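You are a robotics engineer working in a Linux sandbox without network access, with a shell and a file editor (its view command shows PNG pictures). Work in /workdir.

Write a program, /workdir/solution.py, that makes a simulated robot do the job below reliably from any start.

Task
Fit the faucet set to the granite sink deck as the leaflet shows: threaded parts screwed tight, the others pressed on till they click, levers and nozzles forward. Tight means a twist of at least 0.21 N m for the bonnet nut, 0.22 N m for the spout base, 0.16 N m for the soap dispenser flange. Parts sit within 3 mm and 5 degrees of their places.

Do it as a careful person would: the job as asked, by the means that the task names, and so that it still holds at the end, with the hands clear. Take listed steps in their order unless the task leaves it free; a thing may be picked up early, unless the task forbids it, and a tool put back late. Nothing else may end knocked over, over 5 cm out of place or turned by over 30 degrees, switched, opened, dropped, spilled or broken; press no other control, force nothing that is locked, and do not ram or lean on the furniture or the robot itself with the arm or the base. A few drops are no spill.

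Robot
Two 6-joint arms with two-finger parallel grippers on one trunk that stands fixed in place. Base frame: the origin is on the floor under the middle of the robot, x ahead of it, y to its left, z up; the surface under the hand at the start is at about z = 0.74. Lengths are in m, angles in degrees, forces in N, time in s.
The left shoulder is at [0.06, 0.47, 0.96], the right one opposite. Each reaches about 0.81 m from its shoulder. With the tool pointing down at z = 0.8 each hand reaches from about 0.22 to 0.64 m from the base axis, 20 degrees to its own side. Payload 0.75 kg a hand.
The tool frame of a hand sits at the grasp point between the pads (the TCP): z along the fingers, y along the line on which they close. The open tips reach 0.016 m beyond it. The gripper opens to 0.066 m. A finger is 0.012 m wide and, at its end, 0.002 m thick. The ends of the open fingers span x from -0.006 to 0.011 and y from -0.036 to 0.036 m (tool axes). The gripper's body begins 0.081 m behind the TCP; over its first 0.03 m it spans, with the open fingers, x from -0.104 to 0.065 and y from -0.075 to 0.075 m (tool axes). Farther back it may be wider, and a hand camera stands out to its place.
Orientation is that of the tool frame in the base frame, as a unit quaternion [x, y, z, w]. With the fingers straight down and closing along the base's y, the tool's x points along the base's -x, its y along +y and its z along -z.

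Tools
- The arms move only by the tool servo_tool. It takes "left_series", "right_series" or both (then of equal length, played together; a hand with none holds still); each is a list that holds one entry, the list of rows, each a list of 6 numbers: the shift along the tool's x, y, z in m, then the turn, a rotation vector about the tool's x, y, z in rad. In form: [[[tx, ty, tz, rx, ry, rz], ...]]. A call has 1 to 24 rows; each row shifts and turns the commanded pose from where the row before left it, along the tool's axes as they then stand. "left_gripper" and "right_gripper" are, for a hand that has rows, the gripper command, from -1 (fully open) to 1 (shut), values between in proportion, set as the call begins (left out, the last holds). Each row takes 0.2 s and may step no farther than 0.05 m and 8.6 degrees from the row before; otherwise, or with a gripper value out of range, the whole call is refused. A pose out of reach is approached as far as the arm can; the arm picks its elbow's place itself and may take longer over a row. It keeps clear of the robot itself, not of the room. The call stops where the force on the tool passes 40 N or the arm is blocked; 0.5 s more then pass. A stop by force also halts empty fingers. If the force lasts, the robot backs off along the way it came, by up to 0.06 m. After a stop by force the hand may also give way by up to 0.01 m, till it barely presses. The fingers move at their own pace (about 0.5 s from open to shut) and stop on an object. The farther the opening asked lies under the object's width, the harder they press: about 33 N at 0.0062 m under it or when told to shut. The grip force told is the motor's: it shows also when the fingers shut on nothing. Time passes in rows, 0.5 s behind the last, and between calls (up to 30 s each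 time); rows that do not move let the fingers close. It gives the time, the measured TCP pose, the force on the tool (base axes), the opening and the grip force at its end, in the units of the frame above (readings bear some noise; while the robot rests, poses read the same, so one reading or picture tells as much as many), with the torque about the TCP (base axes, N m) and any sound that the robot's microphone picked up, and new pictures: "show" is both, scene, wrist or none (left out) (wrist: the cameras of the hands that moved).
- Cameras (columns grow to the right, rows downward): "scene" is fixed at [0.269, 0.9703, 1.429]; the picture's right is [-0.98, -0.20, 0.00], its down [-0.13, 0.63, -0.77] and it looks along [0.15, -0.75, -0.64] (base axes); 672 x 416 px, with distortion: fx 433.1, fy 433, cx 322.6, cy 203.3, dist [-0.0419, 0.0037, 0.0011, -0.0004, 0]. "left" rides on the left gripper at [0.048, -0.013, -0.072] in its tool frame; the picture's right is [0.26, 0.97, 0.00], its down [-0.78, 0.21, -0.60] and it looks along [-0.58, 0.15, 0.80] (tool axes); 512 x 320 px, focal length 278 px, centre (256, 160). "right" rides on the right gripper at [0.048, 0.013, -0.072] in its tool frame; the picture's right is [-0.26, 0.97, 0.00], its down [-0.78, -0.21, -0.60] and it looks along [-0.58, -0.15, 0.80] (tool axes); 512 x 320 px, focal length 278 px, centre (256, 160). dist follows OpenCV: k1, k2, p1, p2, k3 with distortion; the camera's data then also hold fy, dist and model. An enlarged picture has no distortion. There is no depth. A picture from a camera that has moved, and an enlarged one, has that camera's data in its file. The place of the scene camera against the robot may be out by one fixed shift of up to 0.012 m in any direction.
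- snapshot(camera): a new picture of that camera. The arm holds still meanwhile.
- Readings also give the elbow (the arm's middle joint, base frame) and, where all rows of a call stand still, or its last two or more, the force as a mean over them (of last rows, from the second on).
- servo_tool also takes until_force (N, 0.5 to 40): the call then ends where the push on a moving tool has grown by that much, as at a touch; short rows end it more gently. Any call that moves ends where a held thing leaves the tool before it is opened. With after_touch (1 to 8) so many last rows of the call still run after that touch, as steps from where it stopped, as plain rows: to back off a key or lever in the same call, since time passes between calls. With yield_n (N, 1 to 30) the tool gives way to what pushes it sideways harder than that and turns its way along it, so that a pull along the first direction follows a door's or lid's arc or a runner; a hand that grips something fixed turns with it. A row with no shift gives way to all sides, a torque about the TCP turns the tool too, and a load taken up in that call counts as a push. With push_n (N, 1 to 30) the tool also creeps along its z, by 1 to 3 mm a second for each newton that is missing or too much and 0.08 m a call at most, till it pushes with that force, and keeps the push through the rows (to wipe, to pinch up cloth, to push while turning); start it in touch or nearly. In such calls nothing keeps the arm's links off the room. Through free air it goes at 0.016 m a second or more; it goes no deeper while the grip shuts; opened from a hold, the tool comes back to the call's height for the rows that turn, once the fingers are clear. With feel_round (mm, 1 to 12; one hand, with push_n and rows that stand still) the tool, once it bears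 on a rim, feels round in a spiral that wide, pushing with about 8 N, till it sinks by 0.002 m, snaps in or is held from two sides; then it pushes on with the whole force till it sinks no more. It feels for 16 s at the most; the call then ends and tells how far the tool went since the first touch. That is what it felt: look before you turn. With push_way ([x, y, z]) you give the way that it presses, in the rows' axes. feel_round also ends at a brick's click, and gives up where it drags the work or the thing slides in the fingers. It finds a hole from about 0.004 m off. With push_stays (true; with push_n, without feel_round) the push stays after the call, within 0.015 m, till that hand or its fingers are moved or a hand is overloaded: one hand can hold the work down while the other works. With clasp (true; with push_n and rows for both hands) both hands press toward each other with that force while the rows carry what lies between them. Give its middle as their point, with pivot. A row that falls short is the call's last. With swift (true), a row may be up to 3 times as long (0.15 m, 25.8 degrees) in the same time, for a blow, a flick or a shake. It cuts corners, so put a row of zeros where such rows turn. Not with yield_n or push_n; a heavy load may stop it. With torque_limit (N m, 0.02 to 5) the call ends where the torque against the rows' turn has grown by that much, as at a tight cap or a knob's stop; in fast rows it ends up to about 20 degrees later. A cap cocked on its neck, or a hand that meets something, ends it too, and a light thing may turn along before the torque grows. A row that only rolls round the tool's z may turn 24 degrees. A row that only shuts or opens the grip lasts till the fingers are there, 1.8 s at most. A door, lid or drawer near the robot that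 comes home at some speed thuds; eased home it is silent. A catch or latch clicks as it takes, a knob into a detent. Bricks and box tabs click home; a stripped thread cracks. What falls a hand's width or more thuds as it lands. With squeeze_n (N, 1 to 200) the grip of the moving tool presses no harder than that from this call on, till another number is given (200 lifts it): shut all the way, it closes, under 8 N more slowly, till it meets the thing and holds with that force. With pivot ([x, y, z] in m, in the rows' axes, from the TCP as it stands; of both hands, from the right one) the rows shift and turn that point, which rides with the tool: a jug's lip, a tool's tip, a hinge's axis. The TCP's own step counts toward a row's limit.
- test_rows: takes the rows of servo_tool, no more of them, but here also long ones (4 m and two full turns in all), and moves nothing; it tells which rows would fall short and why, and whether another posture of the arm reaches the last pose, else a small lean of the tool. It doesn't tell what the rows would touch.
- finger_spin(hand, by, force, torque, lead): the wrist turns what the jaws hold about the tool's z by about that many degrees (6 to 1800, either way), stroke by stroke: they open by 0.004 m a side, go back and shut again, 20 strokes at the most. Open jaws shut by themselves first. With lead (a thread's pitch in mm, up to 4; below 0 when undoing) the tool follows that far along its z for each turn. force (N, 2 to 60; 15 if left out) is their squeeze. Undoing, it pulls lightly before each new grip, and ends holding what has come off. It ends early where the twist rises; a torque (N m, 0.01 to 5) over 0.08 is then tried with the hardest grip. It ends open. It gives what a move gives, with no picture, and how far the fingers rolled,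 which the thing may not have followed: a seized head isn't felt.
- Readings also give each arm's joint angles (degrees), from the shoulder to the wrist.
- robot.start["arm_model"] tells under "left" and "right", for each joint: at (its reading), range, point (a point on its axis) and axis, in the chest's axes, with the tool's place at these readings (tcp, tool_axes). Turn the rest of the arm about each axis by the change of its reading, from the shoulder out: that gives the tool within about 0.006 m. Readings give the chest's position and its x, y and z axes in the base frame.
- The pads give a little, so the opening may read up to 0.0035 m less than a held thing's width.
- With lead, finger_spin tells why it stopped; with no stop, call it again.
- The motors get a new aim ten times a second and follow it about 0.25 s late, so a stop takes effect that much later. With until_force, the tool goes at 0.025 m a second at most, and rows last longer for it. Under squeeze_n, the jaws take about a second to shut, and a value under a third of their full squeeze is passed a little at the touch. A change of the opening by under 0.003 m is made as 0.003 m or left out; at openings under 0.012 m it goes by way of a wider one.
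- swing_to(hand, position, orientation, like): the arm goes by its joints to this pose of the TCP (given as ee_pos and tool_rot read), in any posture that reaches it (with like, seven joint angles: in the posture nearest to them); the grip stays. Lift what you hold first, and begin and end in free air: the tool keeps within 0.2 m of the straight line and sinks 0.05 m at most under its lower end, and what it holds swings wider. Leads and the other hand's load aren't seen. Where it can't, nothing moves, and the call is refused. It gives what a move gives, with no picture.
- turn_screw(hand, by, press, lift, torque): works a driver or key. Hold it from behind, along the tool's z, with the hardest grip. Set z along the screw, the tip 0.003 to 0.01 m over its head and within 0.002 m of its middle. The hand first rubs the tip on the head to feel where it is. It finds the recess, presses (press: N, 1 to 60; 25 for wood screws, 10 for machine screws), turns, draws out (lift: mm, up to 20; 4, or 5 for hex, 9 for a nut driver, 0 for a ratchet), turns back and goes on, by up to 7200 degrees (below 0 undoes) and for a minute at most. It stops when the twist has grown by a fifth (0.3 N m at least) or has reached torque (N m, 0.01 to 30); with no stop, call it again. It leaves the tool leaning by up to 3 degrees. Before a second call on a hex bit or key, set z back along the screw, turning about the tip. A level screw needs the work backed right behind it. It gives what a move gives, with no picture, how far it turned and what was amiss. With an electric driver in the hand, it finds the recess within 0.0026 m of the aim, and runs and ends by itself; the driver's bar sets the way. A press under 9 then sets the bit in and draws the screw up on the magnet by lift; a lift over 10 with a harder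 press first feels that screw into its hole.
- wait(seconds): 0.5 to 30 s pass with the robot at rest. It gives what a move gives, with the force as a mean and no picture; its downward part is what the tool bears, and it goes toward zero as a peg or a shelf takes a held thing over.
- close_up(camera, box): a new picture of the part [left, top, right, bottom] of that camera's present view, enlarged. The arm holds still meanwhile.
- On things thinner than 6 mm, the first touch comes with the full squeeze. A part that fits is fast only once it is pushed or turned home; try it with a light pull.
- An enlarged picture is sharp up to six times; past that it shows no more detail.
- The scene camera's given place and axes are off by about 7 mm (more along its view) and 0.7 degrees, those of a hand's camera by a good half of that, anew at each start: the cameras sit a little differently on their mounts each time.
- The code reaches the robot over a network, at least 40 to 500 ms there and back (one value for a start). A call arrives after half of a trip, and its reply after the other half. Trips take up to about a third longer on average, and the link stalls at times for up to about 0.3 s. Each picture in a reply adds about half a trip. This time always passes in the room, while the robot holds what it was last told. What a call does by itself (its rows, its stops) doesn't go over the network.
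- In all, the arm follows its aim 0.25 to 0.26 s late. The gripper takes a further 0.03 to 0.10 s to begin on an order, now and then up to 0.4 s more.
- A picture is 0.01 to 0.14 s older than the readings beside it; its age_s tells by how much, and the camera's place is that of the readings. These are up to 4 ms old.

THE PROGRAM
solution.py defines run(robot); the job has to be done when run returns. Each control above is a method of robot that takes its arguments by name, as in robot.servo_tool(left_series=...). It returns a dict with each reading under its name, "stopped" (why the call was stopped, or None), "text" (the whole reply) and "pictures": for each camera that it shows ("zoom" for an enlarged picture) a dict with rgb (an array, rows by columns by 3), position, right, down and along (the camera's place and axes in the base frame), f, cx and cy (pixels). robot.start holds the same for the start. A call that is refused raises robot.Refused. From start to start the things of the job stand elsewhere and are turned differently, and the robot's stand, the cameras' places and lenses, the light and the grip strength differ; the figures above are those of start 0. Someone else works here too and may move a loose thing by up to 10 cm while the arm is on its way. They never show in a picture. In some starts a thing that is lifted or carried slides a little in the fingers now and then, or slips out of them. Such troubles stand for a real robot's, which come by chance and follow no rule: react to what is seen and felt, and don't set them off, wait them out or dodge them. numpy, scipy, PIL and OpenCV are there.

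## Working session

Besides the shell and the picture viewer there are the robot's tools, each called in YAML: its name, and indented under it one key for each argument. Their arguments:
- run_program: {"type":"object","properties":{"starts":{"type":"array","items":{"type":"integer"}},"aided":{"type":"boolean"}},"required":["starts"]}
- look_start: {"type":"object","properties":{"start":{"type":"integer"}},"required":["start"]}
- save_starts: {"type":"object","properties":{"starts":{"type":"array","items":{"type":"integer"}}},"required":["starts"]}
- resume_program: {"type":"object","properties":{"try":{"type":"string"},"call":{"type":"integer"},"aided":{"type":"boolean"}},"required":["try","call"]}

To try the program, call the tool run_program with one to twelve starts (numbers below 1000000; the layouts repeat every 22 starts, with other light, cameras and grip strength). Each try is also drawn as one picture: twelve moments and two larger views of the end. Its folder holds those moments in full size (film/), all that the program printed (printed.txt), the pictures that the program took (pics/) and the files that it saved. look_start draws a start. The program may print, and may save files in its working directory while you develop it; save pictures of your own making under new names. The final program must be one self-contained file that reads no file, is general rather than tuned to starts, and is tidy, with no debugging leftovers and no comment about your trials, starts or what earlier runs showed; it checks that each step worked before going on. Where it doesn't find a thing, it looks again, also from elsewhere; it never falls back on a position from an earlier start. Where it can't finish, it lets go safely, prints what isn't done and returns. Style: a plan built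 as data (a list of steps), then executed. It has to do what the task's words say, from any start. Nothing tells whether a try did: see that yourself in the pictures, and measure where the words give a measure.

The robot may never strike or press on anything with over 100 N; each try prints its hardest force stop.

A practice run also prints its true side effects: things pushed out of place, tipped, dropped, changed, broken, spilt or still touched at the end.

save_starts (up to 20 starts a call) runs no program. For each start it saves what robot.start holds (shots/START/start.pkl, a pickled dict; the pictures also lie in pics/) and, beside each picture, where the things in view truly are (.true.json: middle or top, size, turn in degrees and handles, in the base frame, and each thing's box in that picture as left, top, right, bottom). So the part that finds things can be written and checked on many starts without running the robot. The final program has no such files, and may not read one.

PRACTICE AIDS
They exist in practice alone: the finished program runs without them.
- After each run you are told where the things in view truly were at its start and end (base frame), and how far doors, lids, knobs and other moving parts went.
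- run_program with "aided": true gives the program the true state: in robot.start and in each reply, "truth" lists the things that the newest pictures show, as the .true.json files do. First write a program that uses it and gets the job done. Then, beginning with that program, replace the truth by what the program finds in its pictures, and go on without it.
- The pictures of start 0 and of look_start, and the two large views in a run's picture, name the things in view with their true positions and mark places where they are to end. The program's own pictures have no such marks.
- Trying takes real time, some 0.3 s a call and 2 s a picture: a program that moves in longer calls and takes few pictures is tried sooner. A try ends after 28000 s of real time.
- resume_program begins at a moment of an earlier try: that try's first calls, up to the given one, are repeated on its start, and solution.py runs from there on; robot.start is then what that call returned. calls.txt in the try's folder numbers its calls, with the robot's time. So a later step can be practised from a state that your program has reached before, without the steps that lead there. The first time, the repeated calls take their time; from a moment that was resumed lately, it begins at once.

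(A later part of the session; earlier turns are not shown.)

run_program:
  starts: [0,1,6,7,9,12,16,19]
  aided: true

```text
start 0: the program ran to its end; ended at 328 s after 138 calls; force stops 3, the hardest at 55 N; side effects: fs hot nut on the floor; fs gap cover on the floor; fs spout is still touched; picture: runs/040_start0/film.png
truly, at the start (base frame, m): granite sink deck middle [0.615, 0.182, 0.791], turned 91.0 degrees; red faucet cartridge middle [0.498, -0.139, 0.796], turned -86.0 degrees; handle escutcheon middle [0.33, 0.446, 0.758], turned -55.0 degrees; blue faucet cartridge middle [0.502, -0.195, 0.796], turned -86.0 degrees; handle escutcheon middle [0.309, -0.009, 0.758], turned 180.0 degrees; spout gasket middle [0.383, -0.174, 0.787], turned -86.0 degrees; soap pump middle [0.468, -0.317, 0.748], turned 33.0 degrees; side sprayer middle [0.343, 0.552, 0.754], turned 39.0 degrees; bonnet nut middle [0.482, 0.012, 0.748], turned 140.0 degrees; hot lever handle middle [0.409, 0.396, 0.756], turned 167.0 degrees; red index button middle [0.442, -0.143, 0.779], turned -86.0 degrees; bonnet nut middle [0.378, 0.0, 0.748], turned -85.0 degrees; cold lever handle middle [0.455, 0.124, 0.756], turned 143.0 degrees; blue index button middle [0.446, -0.199, 0.779], turned -86.0 degrees; spout base middle [0.368, 0.254, 0.76], turned 39.0 degrees; gooseneck spout middle [0.585, 0.524, 0.848], turned -88.0 degrees
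truly, at the end (base frame, m): granite sink deck middle [0.418, 0.238, 0.791], turned 28.0 degrees; red faucet cartridge middle [0.498, -0.139, 0.796], turned -86.0 degrees; handle escutcheon middle [0.33, 0.446, 0.758], turned -55.0 degrees; blue faucet cartridge middle [0.502, -0.195, 0.796], turned -86.0 degrees; handle escutcheon middle [0.309, -0.009, 0.758], turned 180.0 degrees; spout gasket middle [0.383, 0.219, 0.809], turned -56.0 degrees; soap pump middle [0.468, -0.317, 0.748], turned 33.0 degrees; side sprayer middle [0.343, 0.552, 0.754], turned 39.0 degrees; hot lever handle middle [0.409, 0.396, 0.756], turned 167.0 degrees; red index button middle [0.442, -0.143, 0.779], turned -86.0 degrees; bonnet nut middle [0.378, 0.0, 0.748], turned -85.0 degrees; blue index button middle [0.446, -0.199, 0.779], turned -86.0 degrees; spout base middle [0.383, 0.219, 0.831], turned -93.0 degrees; gooseneck spout middle [0.29, 0.527, 1.116], turned -108.0 degrees; soap dispenser flange middle [0.423, -0.065, 0.752], turned -88.0 degrees; sprayer holder middle [0.714, -0.254, 0.76], turned -20.0 degrees
gasket fitted at the spout stud
spout base fitted at the spout stud
spout: the spout lies badly in the fingers
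spout: the arm was stopped on its way
spout: the arm was stopped on its way
the arm was stopped on its way

start 1: the program ran to its end; ended at 1055 s after 375 calls; force stops 1, the hardest at 40 N; side effects: none; picture: runs/040_start1/film.png
truly, at the start (base frame, m): granite sink deck middle [0.626, 0.106, 0.791], turned -91.0 degrees; red faucet cartridge middle [0.556, -0.235, 0.796], turned -91.0 degrees; handle escutcheon middle [0.396, 0.408, 0.758], turned 118.0 degrees; blue faucet cartridge middle [0.555, -0.291, 0.796], turned -91.0 degrees; handle escutcheon middle [0.435, -0.36, 0.758], turned -175.0 degrees; spout gasket middle [0.439, -0.26, 0.787], turned -91.0 degrees; soap pump middle [0.735, -0.301, 0.748], turned -171.0 degrees; side sprayer middle [0.478, 0.211, 0.754], turned -79.0 degrees; bonnet nut middle [0.366, 0.273, 0.748], turned -64.0 degrees; hot lever handle middle [0.489, 0.269, 0.756], turned -88.0 degrees; red index button middle [0.5, -0.233, 0.779], turned -91.0 degrees; bonnet nut middle [0.501, 0.094, 0.748], turned 143.0 degrees; cold lever handle middle [0.4, -0.049, 0.756], turned -63.0 degrees; blue index button middle [0.499, -0.289, 0.779], turned -91.0 degrees; spout base middle [0.455, -0.155, 0.76], turned 161.0 degrees; gooseneck spout middle [0.676, 0.423, 0.848], turned -90.0 degrees
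truly, at the end (base frame, m): granite sink deck middle [0.624, 0.107, 0.791], turned -91.0 degrees; red faucet cartridge middle [0.556, -0.235, 0.796], turned -91.0 degrees; handle escutcheon middle [0.396, 0.408, 0.758], turned 118.0 degrees; blue faucet cartridge middle [0.555, -0.291, 0.796], turned -91.0 degrees; handle escutcheon middle [0.435, -0.36, 0.758], turned -175.0 degrees; soap pump middle [0.735, -0.301, 0.748], turned -171.0 degrees; side sprayer middle [0.478, 0.211, 0.754], turned -79.0 degrees; bonnet nut middle [0.366, 0.273, 0.748], turned -64.0 degrees; hot lever handle middle [0.489, 0.269, 0.756], turned -88.0 degrees; red index button middle [0.5, -0.234, 0.779], turned -91.0 degrees; bonnet nut middle [0.501, 0.094, 0.748], turned 143.0 degrees; cold lever handle middle [0.399, -0.046, 0.756], turned -65.0 degrees; blue index button middle [0.499, -0.29, 0.779], turned -91.0 degrees; spout base middle [0.625, 0.147, 0.831], turned 151.0 degrees; gooseneck spout middle [0.727, 0.421, 0.773], turned 173.0 degrees; soap dispenser flange middle [0.37, -0.157, 0.752], turned -172.0 degrees
gasket: the gasket is not in the fingers
gasket fitted at the spout stud
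spout base fitted at the spout stud
spout: the arm was stopped on its way
spout: there is no way to get at the spout
spout: there is no way to get at the spout

start 6: the program ran to its end; ended at 768 s after 318 calls; force stops 0; side effects: none; picture: runs/040_start6/film.png
truly, at the start (base frame, m): granite sink deck middle [0.505, 0.015, 0.791], turned -90.0 degrees; red faucet cartridge middle [0.487, -0.302, 0.796], turned -90.0 degrees; handle escutcheon middle [0.298, 0.246, 0.758], turned 157.0 degrees; blue faucet cartridge middle [0.487, -0.358, 0.796], turned -90.0 degrees; handle escutcheon middle [0.281, -0.289, 0.758], turned 104.0 degrees; spout gasket middle [0.37, -0.33, 0.787], turned -90.0 degrees; soap pump middle [0.63, -0.137, 0.748], turned -91.0 degrees; side sprayer middle [0.475, 0.466, 0.754], turned -33.0 degrees; bonnet nut middle [0.291, 0.33, 0.748], turned 81.0 degrees; hot lever handle middle [0.38, 0.164, 0.756], turned -73.0 degrees; red index button middle [0.431, -0.302, 0.779], turned -90.0 degrees; bonnet nut middle [0.608, -0.016, 0.748], turned 61.0 degrees; cold lever handle middle [0.382, -0.173, 0.756], turned -55.0 degrees; blue index button middle [0.431, -0.358, 0.779], turned -90.0 degrees; spout base middle [0.283, 0.119, 0.76], turned -103.0 degrees; gooseneck spout middle [0.518, 0.336, 0.848], turned -93.0 degrees
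truly, at the end (base frame, m): granite sink deck middle [0.505, 0.015, 0.791], turned -90.0 degrees; red faucet cartridge middle [0.478, -0.301, 0.796], turned -89.0 degrees; handle escutcheon middle [0.298, 0.246, 0.758], turned 157.0 degrees; blue faucet cartridge middle [0.478, -0.357, 0.796], turned -87.0 degrees; handle escutcheon middle [0.281, -0.289, 0.758], turned 104.0 degrees; soap pump middle [0.63, -0.137, 0.748], turned -91.0 degrees; side sprayer middle [0.475, 0.466, 0.754], turned -33.0 degrees; bonnet nut middle [0.291, 0.33, 0.748], turned 81.0 degrees; red index button middle [0.42, -0.302, 0.779], turned -90.0 degrees; bonnet nut middle [0.608, -0.016, 0.748], turned 61.0 degrees; cold lever handle middle [0.382, -0.173, 0.756], turned -55.0 degrees; blue index button middle [0.422, -0.358, 0.779], turned -89.0 degrees; spout base middle [0.505, 0.055, 0.831], turned -13.0 degrees; gooseneck spout middle [0.45, 0.054, 0.922], turned -89.0 degrees; soap dispenser flange middle [0.288, -0.202, 0.752], turned -28.0 degrees; sprayer holder middle [0.321, -0.447, 0.76], turned -75.0 degrees
gasket: the gasket is not on its station
gasket fitted at the spout stud
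spout base fitted at the spout stud
spout fitted at the spout stud

start 7: the program ran to its end; ended at 414 s after 220 calls; force stops 4, the hardest at 43 N; side effects: fs spout is still touched; picture: runs/040_start7/film.png
truly, at the start (base frame, m): granite sink deck middle [0.598, -0.07, 0.791], turned -92.0 degrees; red faucet cartridge middle [0.537, -0.352, 0.796], turned -90.0 degrees; handle escutcheon middle [0.383, 0.26, 0.758], turned 81.0 degrees; blue faucet cartridge middle [0.537, -0.408, 0.796], turned -90.0 degrees; handle escutcheon middle [0.392, -0.275, 0.758], turned 164.0 degrees; spout gasket middle [0.42, -0.38, 0.787], turned -90.0 degrees; soap pump middle [0.589, -0.492, 0.748], turned 167.0 degrees; side sprayer middle [0.358, 0.375, 0.754], turned -3.0 degrees; bonnet nut middle [0.338, 0.187, 0.748], turned -24.0 degrees; hot lever handle middle [0.471, 0.449, 0.756], turned -169.0 degrees; red index button middle [0.481, -0.352, 0.779], turned -90.0 degrees; bonnet nut middle [0.37, -0.111, 0.748], turned -99.0 degrees; cold lever handle middle [0.459, -0.131, 0.756], turned -10.0 degrees; blue index button middle [0.481, -0.408, 0.779], turned -90.0 degrees; spout base middle [0.365, 0.107, 0.76], turned 90.0 degrees; gooseneck spout middle [0.597, 0.267, 0.848], turned -83.0 degrees
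truly, at the end (base frame, m): granite sink deck middle [0.597, -0.07, 0.791], turned -92.0 degrees; red faucet cartridge middle [0.543, -0.349, 0.796], turned -89.0 degrees; handle escutcheon middle [0.383, 0.26, 0.758], turned 81.0 degrees; blue faucet cartridge middle [0.545, -0.404, 0.796], turned -89.0 degrees; handle escutcheon middle [0.392, -0.275, 0.758], turned 164.0 degrees; soap pump middle [0.589, -0.492, 0.748], turned 167.0 degrees; side sprayer middle [0.358, 0.375, 0.754], turned -3.0 degrees; bonnet nut middle [0.338, 0.187, 0.748], turned -24.0 degrees; hot lever handle middle [0.471, 0.449, 0.756], turned -169.0 degrees; red index button middle [0.487, -0.35, 0.779], turned -89.0 degrees; bonnet nut middle [0.37, -0.111, 0.748], turned -99.0 degrees; cold lever handle middle [0.459, -0.131, 0.756], turned -10.0 degrees; blue index button middle [0.489, -0.405, 0.779], turned -89.0 degrees; spout base middle [0.598, -0.03, 0.831], turned 126.0 degrees; gooseneck spout middle [0.584, 0.163, 0.932], turned -88.0 degrees; soap dispenser flange middle [0.393, -0.182, 0.752], turned -22.0 degrees
gasket fitted at the spout stud
spout base fitted at the spout stud
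spout: the spout lies badly in the fingers
spout: the arm was stopped on its way
spout: the arm was stopped on its way
the arm was stopped on its way
the arm was stopped on its way

start 9: the program ran to its end; ended at 420 s after 154 calls; force stops 0; side effects: none; picture: runs/040_start9/film.png
truly, at the start (base frame, m): granite sink deck middle [0.605, 0.065, 0.791], turned -90.0 degrees; red faucet cartridge middle [0.567, -0.302, 0.796], turned -88.0 degrees; handle escutcheon middle [0.336, 0.316, 0.758], turned 128.0 degrees; blue faucet cartridge middle [0.569, -0.358, 0.796], turned -88.0 degrees; handle escutcheon middle [0.338, -0.155, 0.758], turned -29.0 degrees; spout gasket middle [0.451, -0.335, 0.787], turned -88.0 degrees; soap pump middle [0.688, -0.33, 0.748], turned 139.0 degrees; side sprayer middle [0.438, 0.283, 0.755], turned 22.0 degrees; bonnet nut middle [0.426, 0.247, 0.748], turned 169.0 degrees; hot lever handle middle [0.536, 0.334, 0.756], turned -90.0 degrees; red index button middle [0.511, -0.304, 0.779], turned -88.0 degrees; bonnet nut middle [0.475, -0.065, 0.748], turned -138.0 degrees; cold lever handle middle [0.297, -0.022, 0.756], turned -179.0 degrees; blue index button middle [0.513, -0.36, 0.779], turned -88.0 degrees; spout base middle [0.49, 0.141, 0.76], turned 45.0 degrees; gooseneck spout middle [0.63, 0.436, 0.848], turned -95.0 degrees
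truly, at the end (base frame, m): granite sink deck middle [0.604, 0.065, 0.791], turned -90.0 degrees; handle escutcheon middle [0.336, 0.316, 0.758], turned 128.0 degrees; blue faucet cartridge middle [0.569, -0.358, 0.796], turned -88.0 degrees; handle escutcheon middle [0.338, -0.155, 0.758], turned -29.0 degrees; spout gasket middle [0.606, 0.104, 0.828], turned 48.0 degrees; soap pump middle [0.688, -0.33, 0.748], turned 139.0 degrees; side sprayer middle [0.438, 0.283, 0.755], turned 22.0 degrees; bonnet nut middle [0.426, 0.247, 0.748], turned 169.0 degrees; hot lever handle middle [0.536, 0.334, 0.756], turned -90.0 degrees; red index button middle [0.511, -0.304, 0.779], turned -88.0 degrees; blue index button middle [0.513, -0.36, 0.779], turned -88.0 degrees; spout base middle [0.49, 0.141, 0.76], turned 45.0 degrees; gooseneck spout middle [0.63, 0.436, 0.848], turned -95.0 degrees; soap dispenser flange middle [0.361, -0.29, 0.752], turned -142.0 degrees; sprayer holder middle [0.451, -0.227, 0.76], turned -26.0 degrees; air gap cap middle [0.465, -0.142, 0.749], turned -151.0 degrees
gasket: the gasket lies badly in the fingers
gasket: there is no way to get at the gasket
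gasket: there is no way to get at the gasket

start 12: the program ran to its end; ended at 835 s after 387 calls; force stops 0; side effects: none; picture: runs/040_start12/film.png
truly, at the start (base frame, m): granite sink deck middle [0.555, -0.085, 0.791], turned -90.0 degrees; red faucet cartridge middle [0.558, -0.44, 0.796], turned -91.0 degrees; handle escutcheon middle [0.439, -0.115, 0.758], turned 168.0 degrees; blue faucet cartridge middle [0.557, -0.496, 0.796], turned -91.0 degrees; handle escutcheon middle [0.337, -0.23, 0.758], turned 118.0 degrees; spout gasket middle [0.441, -0.466, 0.787], turned -91.0 degrees; soap pump middle [0.659, -0.287, 0.748], turned -161.0 degrees; side sprayer middle [0.58, 0.227, 0.754], turned 135.0 degrees; bonnet nut middle [0.338, 0.065, 0.748], turned 96.0 degrees; hot lever handle middle [0.447, 0.137, 0.756], turned 3.0 degrees; red index button middle [0.502, -0.439, 0.779], turned -91.0 degrees; bonnet nut middle [0.656, -0.067, 0.748], turned 127.0 degrees; cold lever handle middle [0.411, -0.215, 0.756], turned -11.0 degrees; blue index button middle [0.501, -0.495, 0.779], turned -91.0 degrees; spout base middle [0.311, 0.27, 0.76], turned -93.0 degrees; gooseneck spout middle [0.524, 0.296, 0.848], turned -89.0 degrees
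truly, at the end (base frame, m): granite sink deck middle [0.555, -0.086, 0.791], turned -90.0 degrees; red faucet cartridge middle [0.565, -0.441, 0.796], turned -91.0 degrees; handle escutcheon middle [0.439, -0.115, 0.758], turned 168.0 degrees; blue faucet cartridge middle [0.564, -0.496, 0.796], turned -91.0 degrees; handle escutcheon middle [0.337, -0.23, 0.758], turned 118.0 degrees; soap pump middle [0.659, -0.287, 0.748], turned -161.0 degrees; side sprayer middle [0.58, 0.227, 0.754], turned 135.0 degrees; bonnet nut middle [0.338, 0.065, 0.748], turned 96.0 degrees; hot lever handle middle [0.447, 0.137, 0.756], turned 3.0 degrees; red index button middle [0.509, -0.44, 0.779], turned -91.0 degrees; bonnet nut middle [0.656, -0.067, 0.748], turned 127.0 degrees; cold lever handle middle [0.411, -0.215, 0.756], turned -11.0 degrees; blue index button middle [0.508, -0.495, 0.779], turned -91.0 degrees; spout base middle [0.555, -0.046, 0.831], turned 177.0 degrees; gooseneck spout middle [0.501, -0.047, 0.923], turned -88.0 degrees; soap dispenser flange middle [0.336, -0.354, 0.752], turned 64.0 degrees
gasket: the gasket is not in the fingers
gasket fitted at the spout stud
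spout base fitted at the spout stud
spout fitted at the spout stud

start 16: the program ran to its end; ended at 750 s after 266 calls; force stops 0; side effects: none; picture: runs/040_start16/film.png
truly, at the start (base frame, m): granite sink deck middle [0.487, 0.016, 0.791], turned -89.0 degrees; red faucet cartridge middle [0.487, -0.302, 0.796], turned -90.0 degrees; handle escutcheon middle [0.287, 0.011, 0.758], turned 23.0 degrees; blue faucet cartridge middle [0.487, -0.358, 0.796], turned -90.0 degrees; handle escutcheon middle [0.281, -0.194, 0.758], turned 108.0 degrees; spout gasket middle [0.37, -0.33, 0.787], turned -90.0 degrees; soap pump middle [0.63, -0.364, 0.748], turned -179.0 degrees; side sprayer middle [0.372, 0.442, 0.754], turned 2.0 degrees; bonnet nut middle [0.269, 0.252, 0.748], turned -175.0 degrees; hot lever handle middle [0.359, 0.263, 0.756], turned -28.0 degrees; red index button middle [0.431, -0.302, 0.779], turned -90.0 degrees; bonnet nut middle [0.289, -0.126, 0.748], turned 89.0 degrees; cold lever handle middle [0.286, -0.378, 0.756], turned 2.0 degrees; blue index button middle [0.431, -0.358, 0.779], turned -90.0 degrees; spout base middle [0.272, 0.105, 0.76], turned -90.0 degrees; gooseneck spout middle [0.539, 0.382, 0.848], turned -89.0 degrees
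truly, at the end (base frame, m): granite sink deck middle [0.487, 0.017, 0.791], turned -89.0 degrees; red faucet cartridge middle [0.486, -0.303, 0.796], turned -89.0 degrees; blue faucet cartridge middle [0.487, -0.359, 0.796], turned -89.0 degrees; handle escutcheon middle [0.281, -0.194, 0.758], turned 108.0 degrees; soap pump middle [0.63, -0.364, 0.748], turned -179.0 degrees; side sprayer middle [0.372, 0.442, 0.754], turned 2.0 degrees; bonnet nut middle [0.269, 0.252, 0.748], turned -175.0 degrees; hot lever handle middle [0.359, 0.263, 0.756], turned -28.0 degrees; red index button middle [0.43, -0.303, 0.779], turned -90.0 degrees; bonnet nut middle [0.289, -0.126, 0.748], turned 89.0 degrees; cold lever handle middle [0.286, -0.378, 0.756], turned 2.0 degrees; blue index button middle [0.431, -0.359, 0.779], turned -89.0 degrees; spout base middle [0.486, 0.057, 0.831], turned 1.0 degrees; gooseneck spout middle [0.432, 0.054, 0.923], turned -87.0 degrees; soap dispenser flange middle [0.608, -0.164, 0.752], turned -58.0 degrees; soap pump head middle [0.365, -0.139, 0.751], turned 108.0 degrees
gasket: the gasket is not in the fingers
gasket: the gasket is not on its station
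gasket fitted at the spout stud
spout base fitted at the spout stud
spout fitted at the spout stud

start 19: the program ran to its end; ended at 912 s after 387 calls; force stops 0; side effects: none; picture: runs/040_start19/film.png
truly, at the start (base frame, m): granite sink deck middle [0.588, -0.041, 0.791], turned -94.0 degrees; red faucet cartridge middle [0.507, -0.333, 0.796], turned -85.0 degrees; handle escutcheon middle [0.369, 0.171, 0.758], turned -179.0 degrees; blue faucet cartridge middle [0.512, -0.389, 0.796], turned -85.0 degrees; handle escutcheon middle [0.343, -0.14, 0.758], turned -164.0 degrees; spout gasket middle [0.393, -0.371, 0.787], turned -85.0 degrees; soap pump middle [0.738, -0.425, 0.748], turned -49.0 degrees; side sprayer middle [0.459, 0.147, 0.754], turned -127.0 degrees; bonnet nut middle [0.365, 0.264, 0.748], turned 151.0 degrees; hot lever handle middle [0.377, -0.04, 0.756], turned 168.0 degrees; red index button middle [0.451, -0.338, 0.779], turned -85.0 degrees; bonnet nut middle [0.425, -0.255, 0.748], turned -109.0 degrees; cold lever handle middle [0.445, -0.148, 0.756], turned -178.0 degrees; blue index button middle [0.456, -0.394, 0.779], turned -85.0 degrees; spout base middle [0.312, -0.067, 0.76], turned -1.0 degrees; gooseneck spout middle [0.615, 0.283, 0.848], turned -86.0 degrees
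truly, at the end (base frame, m): granite sink deck middle [0.588, -0.041, 0.791], turned -94.0 degrees; red faucet cartridge middle [0.507, -0.333, 0.796], turned -85.0 degrees; handle escutcheon middle [0.369, 0.171, 0.758], turned -179.0 degrees; blue faucet cartridge middle [0.512, -0.389, 0.796], turned -85.0 degrees; soap pump middle [0.738, -0.425, 0.748], turned -49.0 degrees; side sprayer middle [0.459, 0.147, 0.754], turned -127.0 degrees; bonnet nut middle [0.365, 0.264, 0.748], turned 151.0 degrees; hot lever handle middle [0.377, -0.04, 0.756], turned 179.0 degrees; red index button middle [0.451, -0.338, 0.779], turned -85.0 degrees; bonnet nut middle [0.425, -0.255, 0.748], turned -109.0 degrees; cold lever handle middle [0.445, -0.148, 0.756], turned -178.0 degrees; blue index button middle [0.456, -0.394, 0.779], turned -85.0 degrees; spout base middle [0.59, -0.001, 0.831], turned 93.0 degrees; gooseneck spout middle [0.536, 0.003, 0.923], turned -94.0 degrees; soap dispenser flange middle [0.326, -0.254, 0.752], turned 3.0 degrees; soap pump head middle [0.433, 0.027, 0.751], turned 9.0 degrees
gasket: the gasket is not on its station
gasket: the gasket is not on its station
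gasket fitted at the spout stud
spout base fitted at the spout stud
spout fitted at the spout stud
```

```bash
cd /workdir; for n in 0 1 6 7 9 12 16 19; do echo "== $n"; grep -v MOVED runs/040_start$n/steps.txt | cut -c1-190; done; ls runs/040_start0
```

```text
== 0
STEP 0 gasket #6 t15
  grab #9 l cost 3 grip gasket -4.5/9.0 tilt 45 at [381 -172 789]
  sighted #37 [0.3 -0.8 -0.5] hold [6.5 -1.1 12.1]
  drop #46 lean 0.8 at [0.1 -0.4 27.2] gap 0.0461
  check #51 h -0.0 turn 0.0 lean 0 | true foot 0 tilt 0
STEP 3 spout base #51 t90
  grab #52 l cost 1 grip spout base 14/9.0 tilt 25 at [364 255 761]
  enter #66 calls 6 [-0.3 0.6]
  screw #116 calls 50 twist 0.62
  check #120 h -0.3 turn 0.0 lean 0 | true foot 0 tilt 0
STEP 19 spout #120 t277
  grab #121 l cost 4 grip spout 52/12 tilt 45 at [579 529 848]
  TROUBLE #129 Failed('the spout lies badly in the fingers') < fit mount insert line_up measure_hold measure_hold doubt_load
  FREE TROUBLE #132 Lost('the arm was stopped on its way') < free_hand set_down travel
  FREE TROUBLE #134 Lost('the arm was stopped on its way') < free_hand set_down travel
  FREE TROUBLE #136 Lost('the arm was stopped on its way') < free_hand set_down travel
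LEFT ['spout'] #138 t 328 cpu 20 real 547 MB 289
== 1
STEP 0 gasket #6 t16
  grab #7 r cost 15 grip gasket -2/9.0 tilt 10 at [437 -257 783] > [366 16]
  drop #25 lean 0.2 at [-253.6 -134.0 -58.1] gap 0.0476
  grab #31 l cost 8 grip gasket 0/9.0 tilt 25 at [366 19 737]
  sighted #52 [2.1 -0.8 -3.2] hold [5.0 -0.1 20.5]
  drop #60 lean 2.3 at [-0.3 0.4 28.6] gap 0.0496
  check #65 h 19.1 turn 0.0 lean 19 | true foot 8 tilt 18
  grab #66 l cost 1 grip gasket -4.5/9.0 tilt 21 at [621 153 823]
  TROUBLE #76 Lost('the gasket is not in the fingers') < fit finish mount lift measure_hold measure_hold doubt_load feel_load
FIND #110 26 missing [] 17 s
STEP 0 gasket #110 t274
  grab #113 l cost 1 grip gasket -4.5/9.0 tilt 26 at [621 153 822]
  sighted #133 [2.6 0.2 -0.3] hold [5.1 -0.8 17.2]
  drop #149 lean 1.2 at [0.5 -0.3 28.8] gap 0.0496
  check #154 h 0.6 turn 0.0 lean 1 | true foot 0 tilt 0
STEP 3 spout base #154 t372
  grab #157 r cost 4 grip spout base 14/9.0 tilt 15 at [452 -151 756] > [366 -2]
  grab #173 l cost 1 grip spout base 14/9.0 tilt 25 at [364 2 757]
  enter #222 calls 41 MISS
  enter #230 calls 6 [-0.4 0.1]
  screw #281 calls 51 twist 0.45
  check #285 h 0.4 turn 0.0 lean 1 | true foot 0 tilt 0
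STEP 19 spout #285 t698
  grab #288 l cost 11 grip spout 72/12 tilt 56 at [670 429 838]
  TROUBLE #298 Lost('the arm was stopped on its way') < fit mount insert line_up travel
FIND #338 26 missing [] 52 s
STEP 19 spout #338 t876
  TROUBLE #338 Failed('there is no way to get at the spout') < fit mount next_move with_caution
FIND #371 26 missing [] 51 s
STEP 19 spout #371 t1015
  TROUBLE #371 Failed('there is no way to get at the spout') < fit mount next_move with_caution
LEFT ['spout'] #375 t 1055 cpu 165 real 1383 MB 331
== 6
STEP 0 gasket #6 t16
  grab #7 r cost 2 grip gasket -4.5/9.0 tilt 35 at [373 -329 786]
  sighted #27 [1.8 0.2 -2.1] hold [8.6 -0.5 10.7]
  drop #37 lean 1.3 at [-0.1 0.5 28.6] gap 0.0476
  check #42 h 18.0 turn 0.0 lean 28 | true foot 6 tilt 28
  grab #45 l cost 2 grip gasket -4.5/9.0 tilt 40 at [507 57 827]
  sighted #65 [0.4 0.6 -0.9] hold [7.3 0.1 9.1]
  drop #69 lean 0.6 at [-0.1 0.3 28.4] gap 0.0496
  TROUBLE #76 Lost('the gasket is not on its station') < fit finish check check inspect
FIND #109 26 missing [] 17 s
STEP 0 gasket #109 t272
  grab #112 l cost 1 grip gasket -4.5/9.0 tilt 12 at [509 55 827]
  sighted #132 [0.5 0.2 -1.2] hold [8.4 -0.4 12.1]
  drop #137 lean 0.2 at [-0.3 0.3 26.7] gap 0.0496
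  check #142 h 18.4 turn 0.0 lean 25 | true foot 4 tilt 25
  grab #143 l cost 1 grip gasket -4.5/9.0 tilt 16 at [508 57 827]
  sighted #163 [-0.6 -2.7 -2.5] hold [3.5 -0.5 14.7]
  drop #167 lean 0.9 at [-0.0 0.3 25.9] gap 0.05
  check #172 h 19.3 turn 0.0 lean 21 | true foot 6 tilt 21
  grab #173 l cost 1 grip gasket -4.5/9.0 tilt 36 at [507 57 828]
  sighted #193 [-0.8 0.5 -0.5] hold [7.3 -0.7 10.1]
  drop #209 lean 0.8 at [-2.1 1.8 25.9] gap 0.0496
  check #214 h -0.0 turn 0.0 lean 0 | true foot 0 tilt 0
STEP 3 spout base #214 t480
  grab #215 l cost 1 grip spout base 14/9.0 tilt 20 at [285 119 759]
  enter #230 calls 7 [-0.5 0.3]
  screw #279 calls 49 twist 0.58
  check #283 h -0.0 turn 0.0 lean 0 | true foot 0 tilt 0
STEP 19 spout #283 t679
  grab #285 l cost 3 grip spout 72/12 tilt 35 at [521 337 845]
  sighted #299 [1.5 -2.0 -1.1] hold [49.0 0.9 72.4]
  enter #307 calls 7 [0.1 0.1]
  check #317 h -0.5 turn -0.2 lean 0 | true foot -1 tilt 0
LEFT [] #318 t 768 cpu 59 real 1116 MB 331
== 7
STEP 0 gasket #6 t14
  grab #7 r cost 2 grip gasket -4.5/9.0 tilt 35 at [419 -377 788]
  sighted #34 [1.5 1.5 -1.6] hold [8.6 0.2 8.5]
  drop #46 lean 0.9 at [0.1 0.3 31.8] gap 0.0459
  check #51 h 19.8 turn 0.0 lean 23 | true foot 6 tilt 23
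  grab #52 r cost 2 grip gasket -4.5/9.0 tilt 36 at [596 -26 830]
  sighted #72 [-0.3 -0.2 -0.8] hold [7.2 -0.3 11.2]
  drop #75 lean 0.6 at [-0.2 -0.0 26.5] gap 0.0504
  check #80 h -0.1 turn 0.0 lean 0 | true foot 0 tilt 0
STEP 3 spout base #80 t117
  grab #81 r cost 2 grip spout base 14/9.0 tilt 40 at [359 109 761]
  enter #122 calls 31 [-0.0 -0.0]
  screw #192 calls 70 twist 0.44
  check #196 h -0.2 turn 0.0 lean 0 | true foot 0 tilt 0
STEP 19 spout #196 t353
  grab #198 l cost 7 grip spout 52/12 tilt 60 at [593 271 848]
  TROUBLE #212 Failed('the spout lies badly in the fingers') < fit mount insert sight_load sight_load doubt_load
  FREE TROUBLE #214 Lost('the arm was stopped on its way') < free_hand set_down travel
  FREE TROUBLE #216 Lost('the arm was stopped on its way') < free_hand set_down travel
  FREE TROUBLE #218 Lost('the arm was stopped on its way') < free_hand set_down travel
LEFT ['spout'] #220 t 414 cpu 27 real 681 MB 290
== 9
STEP 0 gasket #6 t14
  grab #7 r cost 15 grip gasket -2/9.0 tilt 10 at [452 -335 790] > [348 -86]
  drop #28 lean 0.2 at [-260.1 -191.1 -62.8] gap 0.0461
  grab #33 l cost 8 grip gasket 0/9.0 tilt 25 at [347 -85 744]
  sighted #54 [0.9 -0.5 -2.3] hold [10.4 -0.1 18.3]
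  drop #62 lean 2.0 at [-0.3 -0.1 27.6] gap 0.0504
  check #67 h 18.2 turn 0.0 lean 19 | true foot 9 tilt 19
  grab #68 l cost 1 grip gasket -4.5/9.0 tilt 40 at [606 105 829]
  TROUBLE #82 Failed('the gasket lies badly in the fingers') < fit finish mount drop line_up measure_hold measure_hold doubt_load
  drop #87 lean 19.6 at [-0.9 -0.0 44.8] gap 0.0491
FIND #118 26 missing [] 18 s
STEP 0 gasket #118 t274
  TROUBLE #118 Failed('there is no way to get at the gasket') < fit mount next_move with_caution
FIND #150 26 missing [] 14 s
STEP 0 gasket #150 t395
  TROUBLE #150 Failed('there is no way to get at the gasket') < fit mount next_move with_caution
LEFT ['gasket', 'spout base', 'spout'] #154 t 420 cpu 59 real 592 MB 254
== 12
STEP 0 gasket #6 t15
  grab #7 r cost 1 grip gasket -4.5/9.0 tilt 25 at [443 -468 787]
  TROUBLE #23 Lost('the gasket is not in the fingers') < fit mount lift measure_hold measure_hold doubt_load feel_load
FIND #57 26 missing [] 17 s
STEP 0 gasket #57 t163
  grab #60 r cost 1 grip gasket -4.5/9.0 tilt 25 at [441 -467 787]
  sighted #86 [-0.5 -0.5 -4.9] hold [6.4 -0.2 11.4]
  drop #94 lean 1.1 at [-0.1 0.2 25.5] gap 0.0464
  check #99 h 18.4 turn 0.0 lean 30 | true foot 4 tilt 30
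  grab #100 r cost 2 grip gasket -4.5/9.0 tilt 25 at [559 -48 827]
  sighted #120 [-0.9 0.9 -3.7] hold [9.4 0.3 11.3]
  drop #129 lean 0.8 at [-0.6 -0.1 27.0] gap 0.0494
  check #134 h -0.3 turn 0.0 lean 0 | true foot 0 tilt 0
STEP 3 spout base #134 t322
  grab #136 l cost 4 grip spout base 14/9.0 tilt 50 at [315 270 759]
  enter #187 calls 41 MISS
  enter #195 calls 5 [0.2 -0.9]
  screw #349 calls 154 twist 0.61
  check #353 h -0.2 turn 0.0 lean 1 | true foot 0 tilt 0
STEP 19 spout #353 t747
  grab #354 l cost 5 grip spout 52/12 tilt 61 at [531 296 843]
  sighted #368 [0.2 -1.5 -1.3] hold [54.1 0.4 38.5]
  enter #376 calls 7 [-1.3 1.7]
  check #386 h -1.1 turn -0.1 lean 1 | true foot 0 tilt 0
LEFT [] #387 t 834 cpu 50 real 1212 MB 313
== 16
STEP 0 gasket #6 t15
  grab #7 r cost 2 grip gasket -4.5/9.0 tilt 30 at [374 -329 790]
  TROUBLE #18 Lost('the gasket is not in the fingers') < fit mount lift measure_hold measure_hold doubt_load feel_load
FIND #53 26 missing [] 17 s
STEP 0 gasket #53 t160
  grab #56 r cost 2 grip gasket -4.5/9.0 tilt 30 at [375 -329 789]
  sighted #78 [1.5 -1.0 -5.8] hold [9.9 -1.3 11.4]
  drop #92 lean 4.6 at [0.1 0.9 32.7] gap 0.047
  TROUBLE #100 Lost('the gasket is not on its station') < fit finish check check inspect
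FIND #133 26 missing [] 13 s
STEP 0 gasket #133 t387
  grab #134 l cost 2 grip gasket -4.5/9.0 tilt 28 at [487 61 829]
  sighted #152 [-1.2 0.7 -3.1] hold [1.6 0.9 13.4]
  drop #162 lean 1.6 at [-0.3 -0.2 26.6] gap 0.051
  check #167 h -0.2 turn 0.0 lean 0 | true foot 0 tilt 0
STEP 3 spout base #167 t467
  grab #169 l cost 1 grip spout base 14/9.0 tilt 15 at [274 106 761]
  enter #183 calls 6 [-1.3 0.9]
  screw #229 calls 46 twist 0.57
  check #233 h 0.1 turn 0.0 lean 0 | true foot 0 tilt 0
STEP 19 spout #233 t666
  grab #234 l cost 3 grip spout 72/12 tilt 35 at [540 386 847]
  sighted #248 [1.8 -3.4 -0.4] hold [47.6 1.7 72.6]
  enter #256 calls 7 [0.2 0.9]
  check #265 h -1.2 turn 0.6 lean 0 | true foot 0 tilt 0
LEFT [] #266 t 750 cpu 65 real 1025 MB 335
== 19
STEP 0 gasket #6 t15
  grab #7 r cost 3 grip gasket -4.5/9.0 tilt 40 at [388 -374 785]
  sighted #34 [-1.0 -1.2 -5.6] hold [8.1 -0.2 12.5]
  drop #41 lean 0.9 at [-0.2 0.0 26.6] gap 0.0462
  check #46 h 19.1 turn 0.0 lean 23 | true foot 5 tilt 23
  grab #47 r cost 3 grip gasket -4.5/9.0 tilt 38 at [588 -4 828]
  sighted #67 [1.8 -2.7 -4.4] hold [8.2 -2.9 12.5]
  drop #72 lean 1.1 at [-0.1 0.2 26.7] gap 0.0498
  TROUBLE #80 Lost('the gasket is not on its station') < fit finish check check inspect
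FIND #113 26 missing [] 18 s
STEP 0 gasket #113 t253
  grab #117 r cost 7 grip gasket -2/9.0 tilt 36 at [586 -1 827]
  sighted #138 [0.9 -3.8 -3.3] hold [9.1 -3.3 15.8]
  drop #144 lean 0.9 at [-0.5 -0.1 27.8] gap 0.0507
  TROUBLE #151 Lost('the gasket is not on its station') < fit finish check check inspect
FIND #183 26 missing [] 14 s
STEP 0 gasket #183 t447
  grab #186 r cost 7 grip gasket -2/9.0 tilt 34 at [584 -1 826]
  sighted #207 [2.1 -0.9 1.1] hold [6.7 -1.3 15.5]
  drop #211 lean 0.6 at [0.3 0.2 28.7] gap 0.0496
  check #216 h 17.8 turn 0.0 lean 30 | true foot 3 tilt 30
  grab #217 r cost 3 grip gasket -4.5/9.0 tilt 37 at [587 -3 826]
  sighted #237 [-0.3 -1.2 -2.8] hold [7.9 -0.4 10.2]
  drop #243 lean 1.1 at [0.0 -0.2 27.0] gap 0.0498
  check #248 h -0.2 turn 0.0 lean 0 | true foot 0 tilt 0
STEP 3 spout base #248 t580
  grab #252 l cost 3 grip spout base 14/9.0 tilt 45 at [307 -68 759]
  enter #267 calls 5 [-0.2 1.1]
  screw #345 calls 78 twist 0.64
  check #349 h -0.1 turn 0.0 lean 0 | true foot 0 tilt 0
STEP 19 spout #349 t819
  grab #351 l cost 6 grip spout 52/12 tilt 56 at [617 281 845]
  sighted #365 [2.0 -4.4 -0.4] hold [51.6 1.0 42.9]
  enter #373 calls 7 [-0.6 -0.3]
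  check #386 h -0.6 turn 0.5 lean 0 | true foot 0 tilt 0
LEFT [] #387 t 912 cpu 76 real 1217 MB 358
calls.txt
film
film.png
log.pkl
out.txt
pics
printed.txt
sheet00.jpg
snap_0_6.pkl
snap_19_120.pkl
snap_3_51.pkl
solution.py
steps.txt
```

```bash
cd /workdir && cat src/10_arm.py
```

```text
# ---------------------------------------------------------------- arms

GRIP_OPEN = 0.066
STILL = [0.0] * 6
# How far a joint stays behind its command: by friction, by friction for each N m of load, and by sagging under it.
FRICTION = np.array([0.13, 0.43, 0.33, 0.1, 0.17, 0.17]) * DEG
FRICTION_BY_LOAD = np.array([0, 0.085, 0, 0, 0, 0]) * DEG
SAG = np.array([0, 0.18, 0.09, 0.5, 0.5, 0]) * DEG
REVERSAL = np.array([0.3, 0.08, 0.3, 0.3, 0.3, 0.3]) * DEG
STIFFNESS = np.array([155, 250, 330, 50, 100, 20])


class Arm:
    """One arm. Joint vectors are true angles: the readings plus the calibrated offsets and sag."""

    def __init__(self, robot, name):
        self.robot, self.name = robot, name
        self.side = 1 if name == "left" else -1
        model = robot.start["arm_model"][name]
        self.used = [i for i, (low, high) in enumerate(model["range"]) if high > low]
        self.signs = np.array([-self.side, 1, 1, -self.side, 1, -self.side])
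        self.limits = np.radians(model["range"])[self.used] + np.outer([5, 1.5, 5, 5, 5, 5], [1, -1]) * DEG
        shoulder, elbow, wrist = np.array(model["point"])[self.used][[1, 2, 4]]
        self.shoulder = shoulder + robot.start["chest position"]
        self.upper = np.linalg.norm(elbow - shoulder)
        self.fore = np.linalg.norm(wrist - elbow)
        self.hand = np.linalg.norm(model["tcp"] - wrist)
        self.crank = angle_between(elbow - shoulder, UP) - model["at"][self.used[1]] * DEG
        self.errors, self.clicks = np.zeros(len(ERROR_SPREAD)), 0
        self.note(robot.start)
        self.goal, self.way, self.trim, self.push = self.q, np.zeros(6), np.zeros(3), 0.0
        self.aim, self.aim_known, self.cut_short = self.aim_for(self.goal), False, False
        self.grip = -1.0
        self.sample = View(self, robot.start["pictures"][name])

    # -- kinematics

    def chain(self, q):
        """Frames of the six joints and of the tool; q may be an array of joint vectors."""
        q = np.moveaxis(np.asarray(q), -1, 0)
        base = shift(*self.shoulder) @ turn(2, q[0])
        upper = base @ turn(1, q[1])
        elbow = upper @ shift(self.upper * math.sin(self.crank), 0, self.upper * math.cos(self.crank)) @ turn(1, q[2])
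        fore = elbow @ shift(z=self.fore) @ turn(2, q[3])
        wrist = fore @ turn(1, q[4])
        roll = wrist @ turn(2, q[5])
        return base, upper, elbow, fore, wrist, roll, roll @ shift(z=self.hand)

    def solve(self, tool, near=None):
        """Joint angles for tool poses (NaN where out of reach), with the wrist posture closest to near."""
        wrist = tool[..., :3, 3] - self.hand * tool[..., :3, 2] - self.shoulder
        cosine = ((wrist ** 2).sum(-1) - self.upper ** 2 - self.fore ** 2) / (2 * self.upper * self.fore)
        bend = np.arccos(np.where(np.abs(cosine) <= 1, cosine, np.nan))
        bearing = np.arctan2(wrist[..., 1], wrist[..., 0])
        lean = (np.arctan2(np.hypot(wrist[..., 0], wrist[..., 1]), wrist[..., 2])
                - np.arctan2(self.fore * np.sin(bend), self.upper + self.fore * np.cos(bend)))
        rest = turn(1, -lean - bend) @ turn(2, -bearing) @ tool
        q = np.stack([bearing, lean - self.crank, bend + self.crank, np.arctan2(rest[..., 1, 2], rest[..., 0, 2]),
                      np.arccos(np.clip(rest[..., 2, 2], -1, 1)), np.arctan2(rest[..., 2, 1], -rest[..., 2, 0])], -1)
        flipped = wrap(q * [1, 1, 1, 1, -1, 1] + [0, 0, 0, math.pi, 0, math.pi])
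        if near is None:
            flip = np.abs(q[..., 3]) > 115 * DEG
        else:
            flip = np.abs(wrap(flipped - near)[..., 3]) < np.abs(wrap(q - near)[..., 3])
        return np.where(flip[..., None], flipped, q)

    def reaches(self, q):
        """Within the joint limits, and with the elbow neither stretched nor folded."""
        inside = ((q > self.limits[:, 0]) & (q < self.limits[:, 1])).all(-1)
        return inside & (q[..., 2] > self.crank + 16 * DEG) & (q[..., 2] < 155 * DEG)

    def comfortable(self, q):
        """Within reach, and away from the straight wrist."""
        return self.reaches(q) & (np.abs(q[..., 4]) > 14 * DEG)

    def axes(self, q):
        frames = self.chain(q)
        return (np.array([frame[:3, 3] for frame in frames[:6]]),
                np.array([frame[:3, k] for frame, k in zip(frames, (2, 1, 1, 2, 1, 2))]), frames[-1])

    def levers(self, q):
        """How far the tool sinks for a unit turn of each joint."""
        pivots, axes, tool = self.axes(q)
        return -np.cross(axes, tool[:3, 3] - pivots)[:, 2]

    def loads(self, q):
        """Rough torque of the arm's own weight on each joint (N m)."""
        pivots, axes, tool = self.axes(q)
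        weights = [(1, (pivots[1] + pivots[2]) / 2, 8.0), (2, (pivots[2] + pivots[4]) / 2, 8.0),
                   (5, pivots[4] + 0.09 * tool[:3, 2] - 0.01 * tool[:3, 0], 9.0)]
        return np.array([sum(axes[j] @ np.cross(middle - pivots[j], -weight * UP)
                             for link, middle, weight in weights if link >= j) for j in range(6)])

    def reading_error(self, read):
        loads = self.loads(read)
        return self.errors[:6] + self.errors[6:12] * loads + self.errors[12:18] * np.tanh(loads / 0.05)

    @property
    def q(self):
        return self.read + self.reading_error(self.read)

    @property
    def pose(self):
        return self.chain(self.q)[-1]

    @property
    def target(self):
        """The pose at which the tool is meant to be."""
        return self.chain(self.goal)[-1]

    @property
    def give(self):
        """How far the tool yields upward for each newton."""
        return (self.levers(self.goal) ** 2 / STIFFNESS).sum()

    # -- motion

    def note(self, reply):
        """Takes over the readings of a reply."""
        self.reply = reply
        tool = shift(*reply[self.name + "_ee_pos"])
        tool[:3, :3] = Rotation.from_quat(reply[self.name + "_tool_rot"]).as_matrix()
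        coarse = np.radians(reply[self.name + "_joint angles"])[self.used] * self.signs
        pivots, axes, rough = self.axes(coarse)
        moves = np.cross(axes, rough[:3, 3] - pivots).T
        self.read = coarse + moves.T @ np.linalg.solve(moves @ moves.T + 0.01 * np.eye(3), tool[:3, 3] - rough[:3, 3])
        self.force = np.array(reply.get(self.name + "_mean force", reply[self.name + "_wrist_force"]))
        self.torque = np.array(reply[self.name + "_torque"])
        self.gap = reply[self.name + "_finger_gap"]
        sounds = reply.get("heard") or ""
        self.clicks += sounds.count("snap") + sounds.count("click") - sounds.count("pop")
        return reply

    def aim_for(self, q):
        """The pose to command so that the soft joints, moving their present way, get to q."""
        loads = self.loads(q)
        lead = (FRICTION + FRICTION_BY_LOAD * np.abs(loads)) * self.way - SAG * loads
        lead += self.levers(q) * self.push / STIFFNESS
        return shift(*self.trim) @ self.chain(q - self.reading_error(q - self.errors[:6]) + lead)[-1]

    def call(self, rows, **options):
        """One servo call. If it is cut short, the robot's command goes on from the measured pose."""
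        reply = self.note(self.robot.servo_tool(**{self.name + "_series": [rows], self.name + "_gripper": self.grip}, **options))
        self.cut_short = bool(reply["stopped"]) or "out of reach" in reply["text"]
        if self.cut_short:
            self.goal, self.aim, self.aim_known, self.push = self.q, self.chain(self.read)[-1], False, 0.0
        return reply

    def play(self, path, rest=2, show="none", resumes=3, **options):
        """Moves through joint vectors that lie close together, one row for each.

        A soft load may seem to leave the fingers for a moment; unless they then close further, the move goes on.
        """
        rows, gap = [], self.gap
        for q in path:
            self.way = np.clip(self.way + (q - self.goal) / REVERSAL, -1, 1)
            if self.push:
                self.way[1:3] = np.sign(self.push)
            self.goal, aim = q, self.aim_for(q)
            step = to_step(inverse(self.aim) @ aim)
            count = int(max(np.linalg.norm(step[:3]) / 0.048, np.linalg.norm(step[3:]) / (8.4 * DEG))) + 1
            poses = [from_step(step * k / count) for k in range(count + 1)]
            rows += [to_step(inverse(a) @ b).tolist() for a, b in zip(poses, poses[1:])]
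            self.aim = aim
        rows += [STILL] * rest
        for first in range(-(-len(rows) % 24), len(rows), 24):
            self.call(rows[max(first, 0):first + 24], show=show if first + 24 == len(rows) else "none", **options)
            if self.cut_short:
                break
        if resumes and "left the tool" in (self.reply["stopped"] or "") and abs(self.gap - gap) < 2.5 * MM:
            nearest = np.abs(np.subtract(path, self.goal)).max(1).argmin()
            return self.play(path[nearest:], rest, show, resumes - 1, **options)
        return self.reply

    def journey(self, path, **options):
        """Like play, but swings through the stretches with a straight wrist, which rows can't always pass."""
        straight = np.abs(np.array(path)[:, 4]) < 10 * DEG
        if not straight.any() or straight[-1]:
            return self.play(path, **options)
        first = straight.argmax()
        after = first + straight[first:].argmin()
        self.play(path[:first])
        if self.cut_short:
            return self.reply
        if not self.swing(path[after]):
            return self.play(path[first:], **options)
        return self.journey(path[after:], **options)

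    def legs(self, vias):
        """Joint vectors from the present goal through the vias, about a row apart."""
        path = [self.goal]
        for q in vias:
            tools = self.chain(np.linspace(path[-1], q, 9))[-1]
            steps = np.array([to_step(step) for step in inverse(tools[:-1]) @ tools[1:]])
            rows = max(np.linalg.norm(steps[:, :3], axis=1).max() / 0.04, np.linalg.norm(steps[:, 3:], axis=1).max() / (7.5 * DEG))
            path += list(np.linspace(path[-1], q, int(8 * rows) + 2)[1:])
        return path[1:]

    def through(self, tools):
        """Joint vectors for a series of tool poses."""
        path = [self.goal]
        for tool in tools:
            path.append(self.solve(tool, path[-1]))
        if np.isnan(path).any():
            raise Failed("out of reach")
        return path[1:]

    def glide(self, tool, step=0.012, **options):
        """Moves the tool in a straight line."""
        start = self.target
        change = to_step(inverse(start) @ tool)
        count = int(max(np.linalg.norm(change[:3]), np.linalg.norm(change[3:]) * 0.15) / step) + 1
        return self.play(self.through([start @ from_step(change * (k + 1) / count) for k in range(count)]), **options)

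    def learn_trim(self, gain=(0.7, 0.7, 0.7)):
        """Corrects the following commands by what the arm now falls short of its goal."""
        self.trim = self.trim + np.multiply(gain, (self.target - self.pose)[:3, 3])

    def approach(self, tool, way):
        """Comes up to a pose along a way, with stops at which the aim is corrected; returns False if something holds the tool back."""
        for distance in (0.016, 0.006, 0):
            self.glide(shift(*-distance * way) @ tool, step=0.008 if distance else 0.004)
            if self.cut_short or (self.target - self.pose)[:3, 3] @ way > 5 * MM + distance / 8:
                return False
            if distance:
                self.learn_trim()
        return True

    def ease(self):
        """Takes a downward push off."""
        self.push = 0
        self.glide(shift(z=(self.pose - self.target)[2, 3] - MM) @ self.target)

    def creep(self, tool):
        """Edges the tool in over a place close by. Only the trim changes, so that no joint jumps as it turns back."""
        for patience in range(16):
            miss = (tool - self.pose)[:3, 3]
            if np.linalg.norm(miss * [1, 1, 0.1]) < (0.3 + 0.035 * patience) * MM or self.cut_short:
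                break
            self.trim = self.trim + miss * [0.6, 0.6, 0.3]
            self.play([self.goal])

    def swing(self, q):
        """Goes to q by the joints, which also makes the commanded pose known again; returns False if that is refused."""
        self.trim, self.push = np.zeros(3), 0.0
        aim = self.aim_for(q)
        like = np.zeros(7)
        like[self.used] = np.degrees(q * self.signs)
        try:
            self.note(self.robot.swing_to(hand=self.name, position=aim[:3, 3].tolist(), like=like.tolist(),
                                          orientation=Rotation.from_matrix(aim[:3, :3]).as_quat().tolist()))
        except self.robot.Refused:
            return False
        self.goal, self.aim, self.aim_known = q, aim, True
        return True

    def set_gap(self, gap):
        self.grip = float(np.clip(1 - 2 * gap / GRIP_OPEN, -1, 1))

    def fingers(self, gap, **options):
        self.set_gap(gap)
        return self.call([STILL] * 2, **options)

    def view(self):
        """The picture that came with the last move, or a new one."""
        if self.name not in self.reply["pictures"]:
            self.call([STILL], show="wrist")
        return View(self, self.reply["pictures"][self.name])
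```

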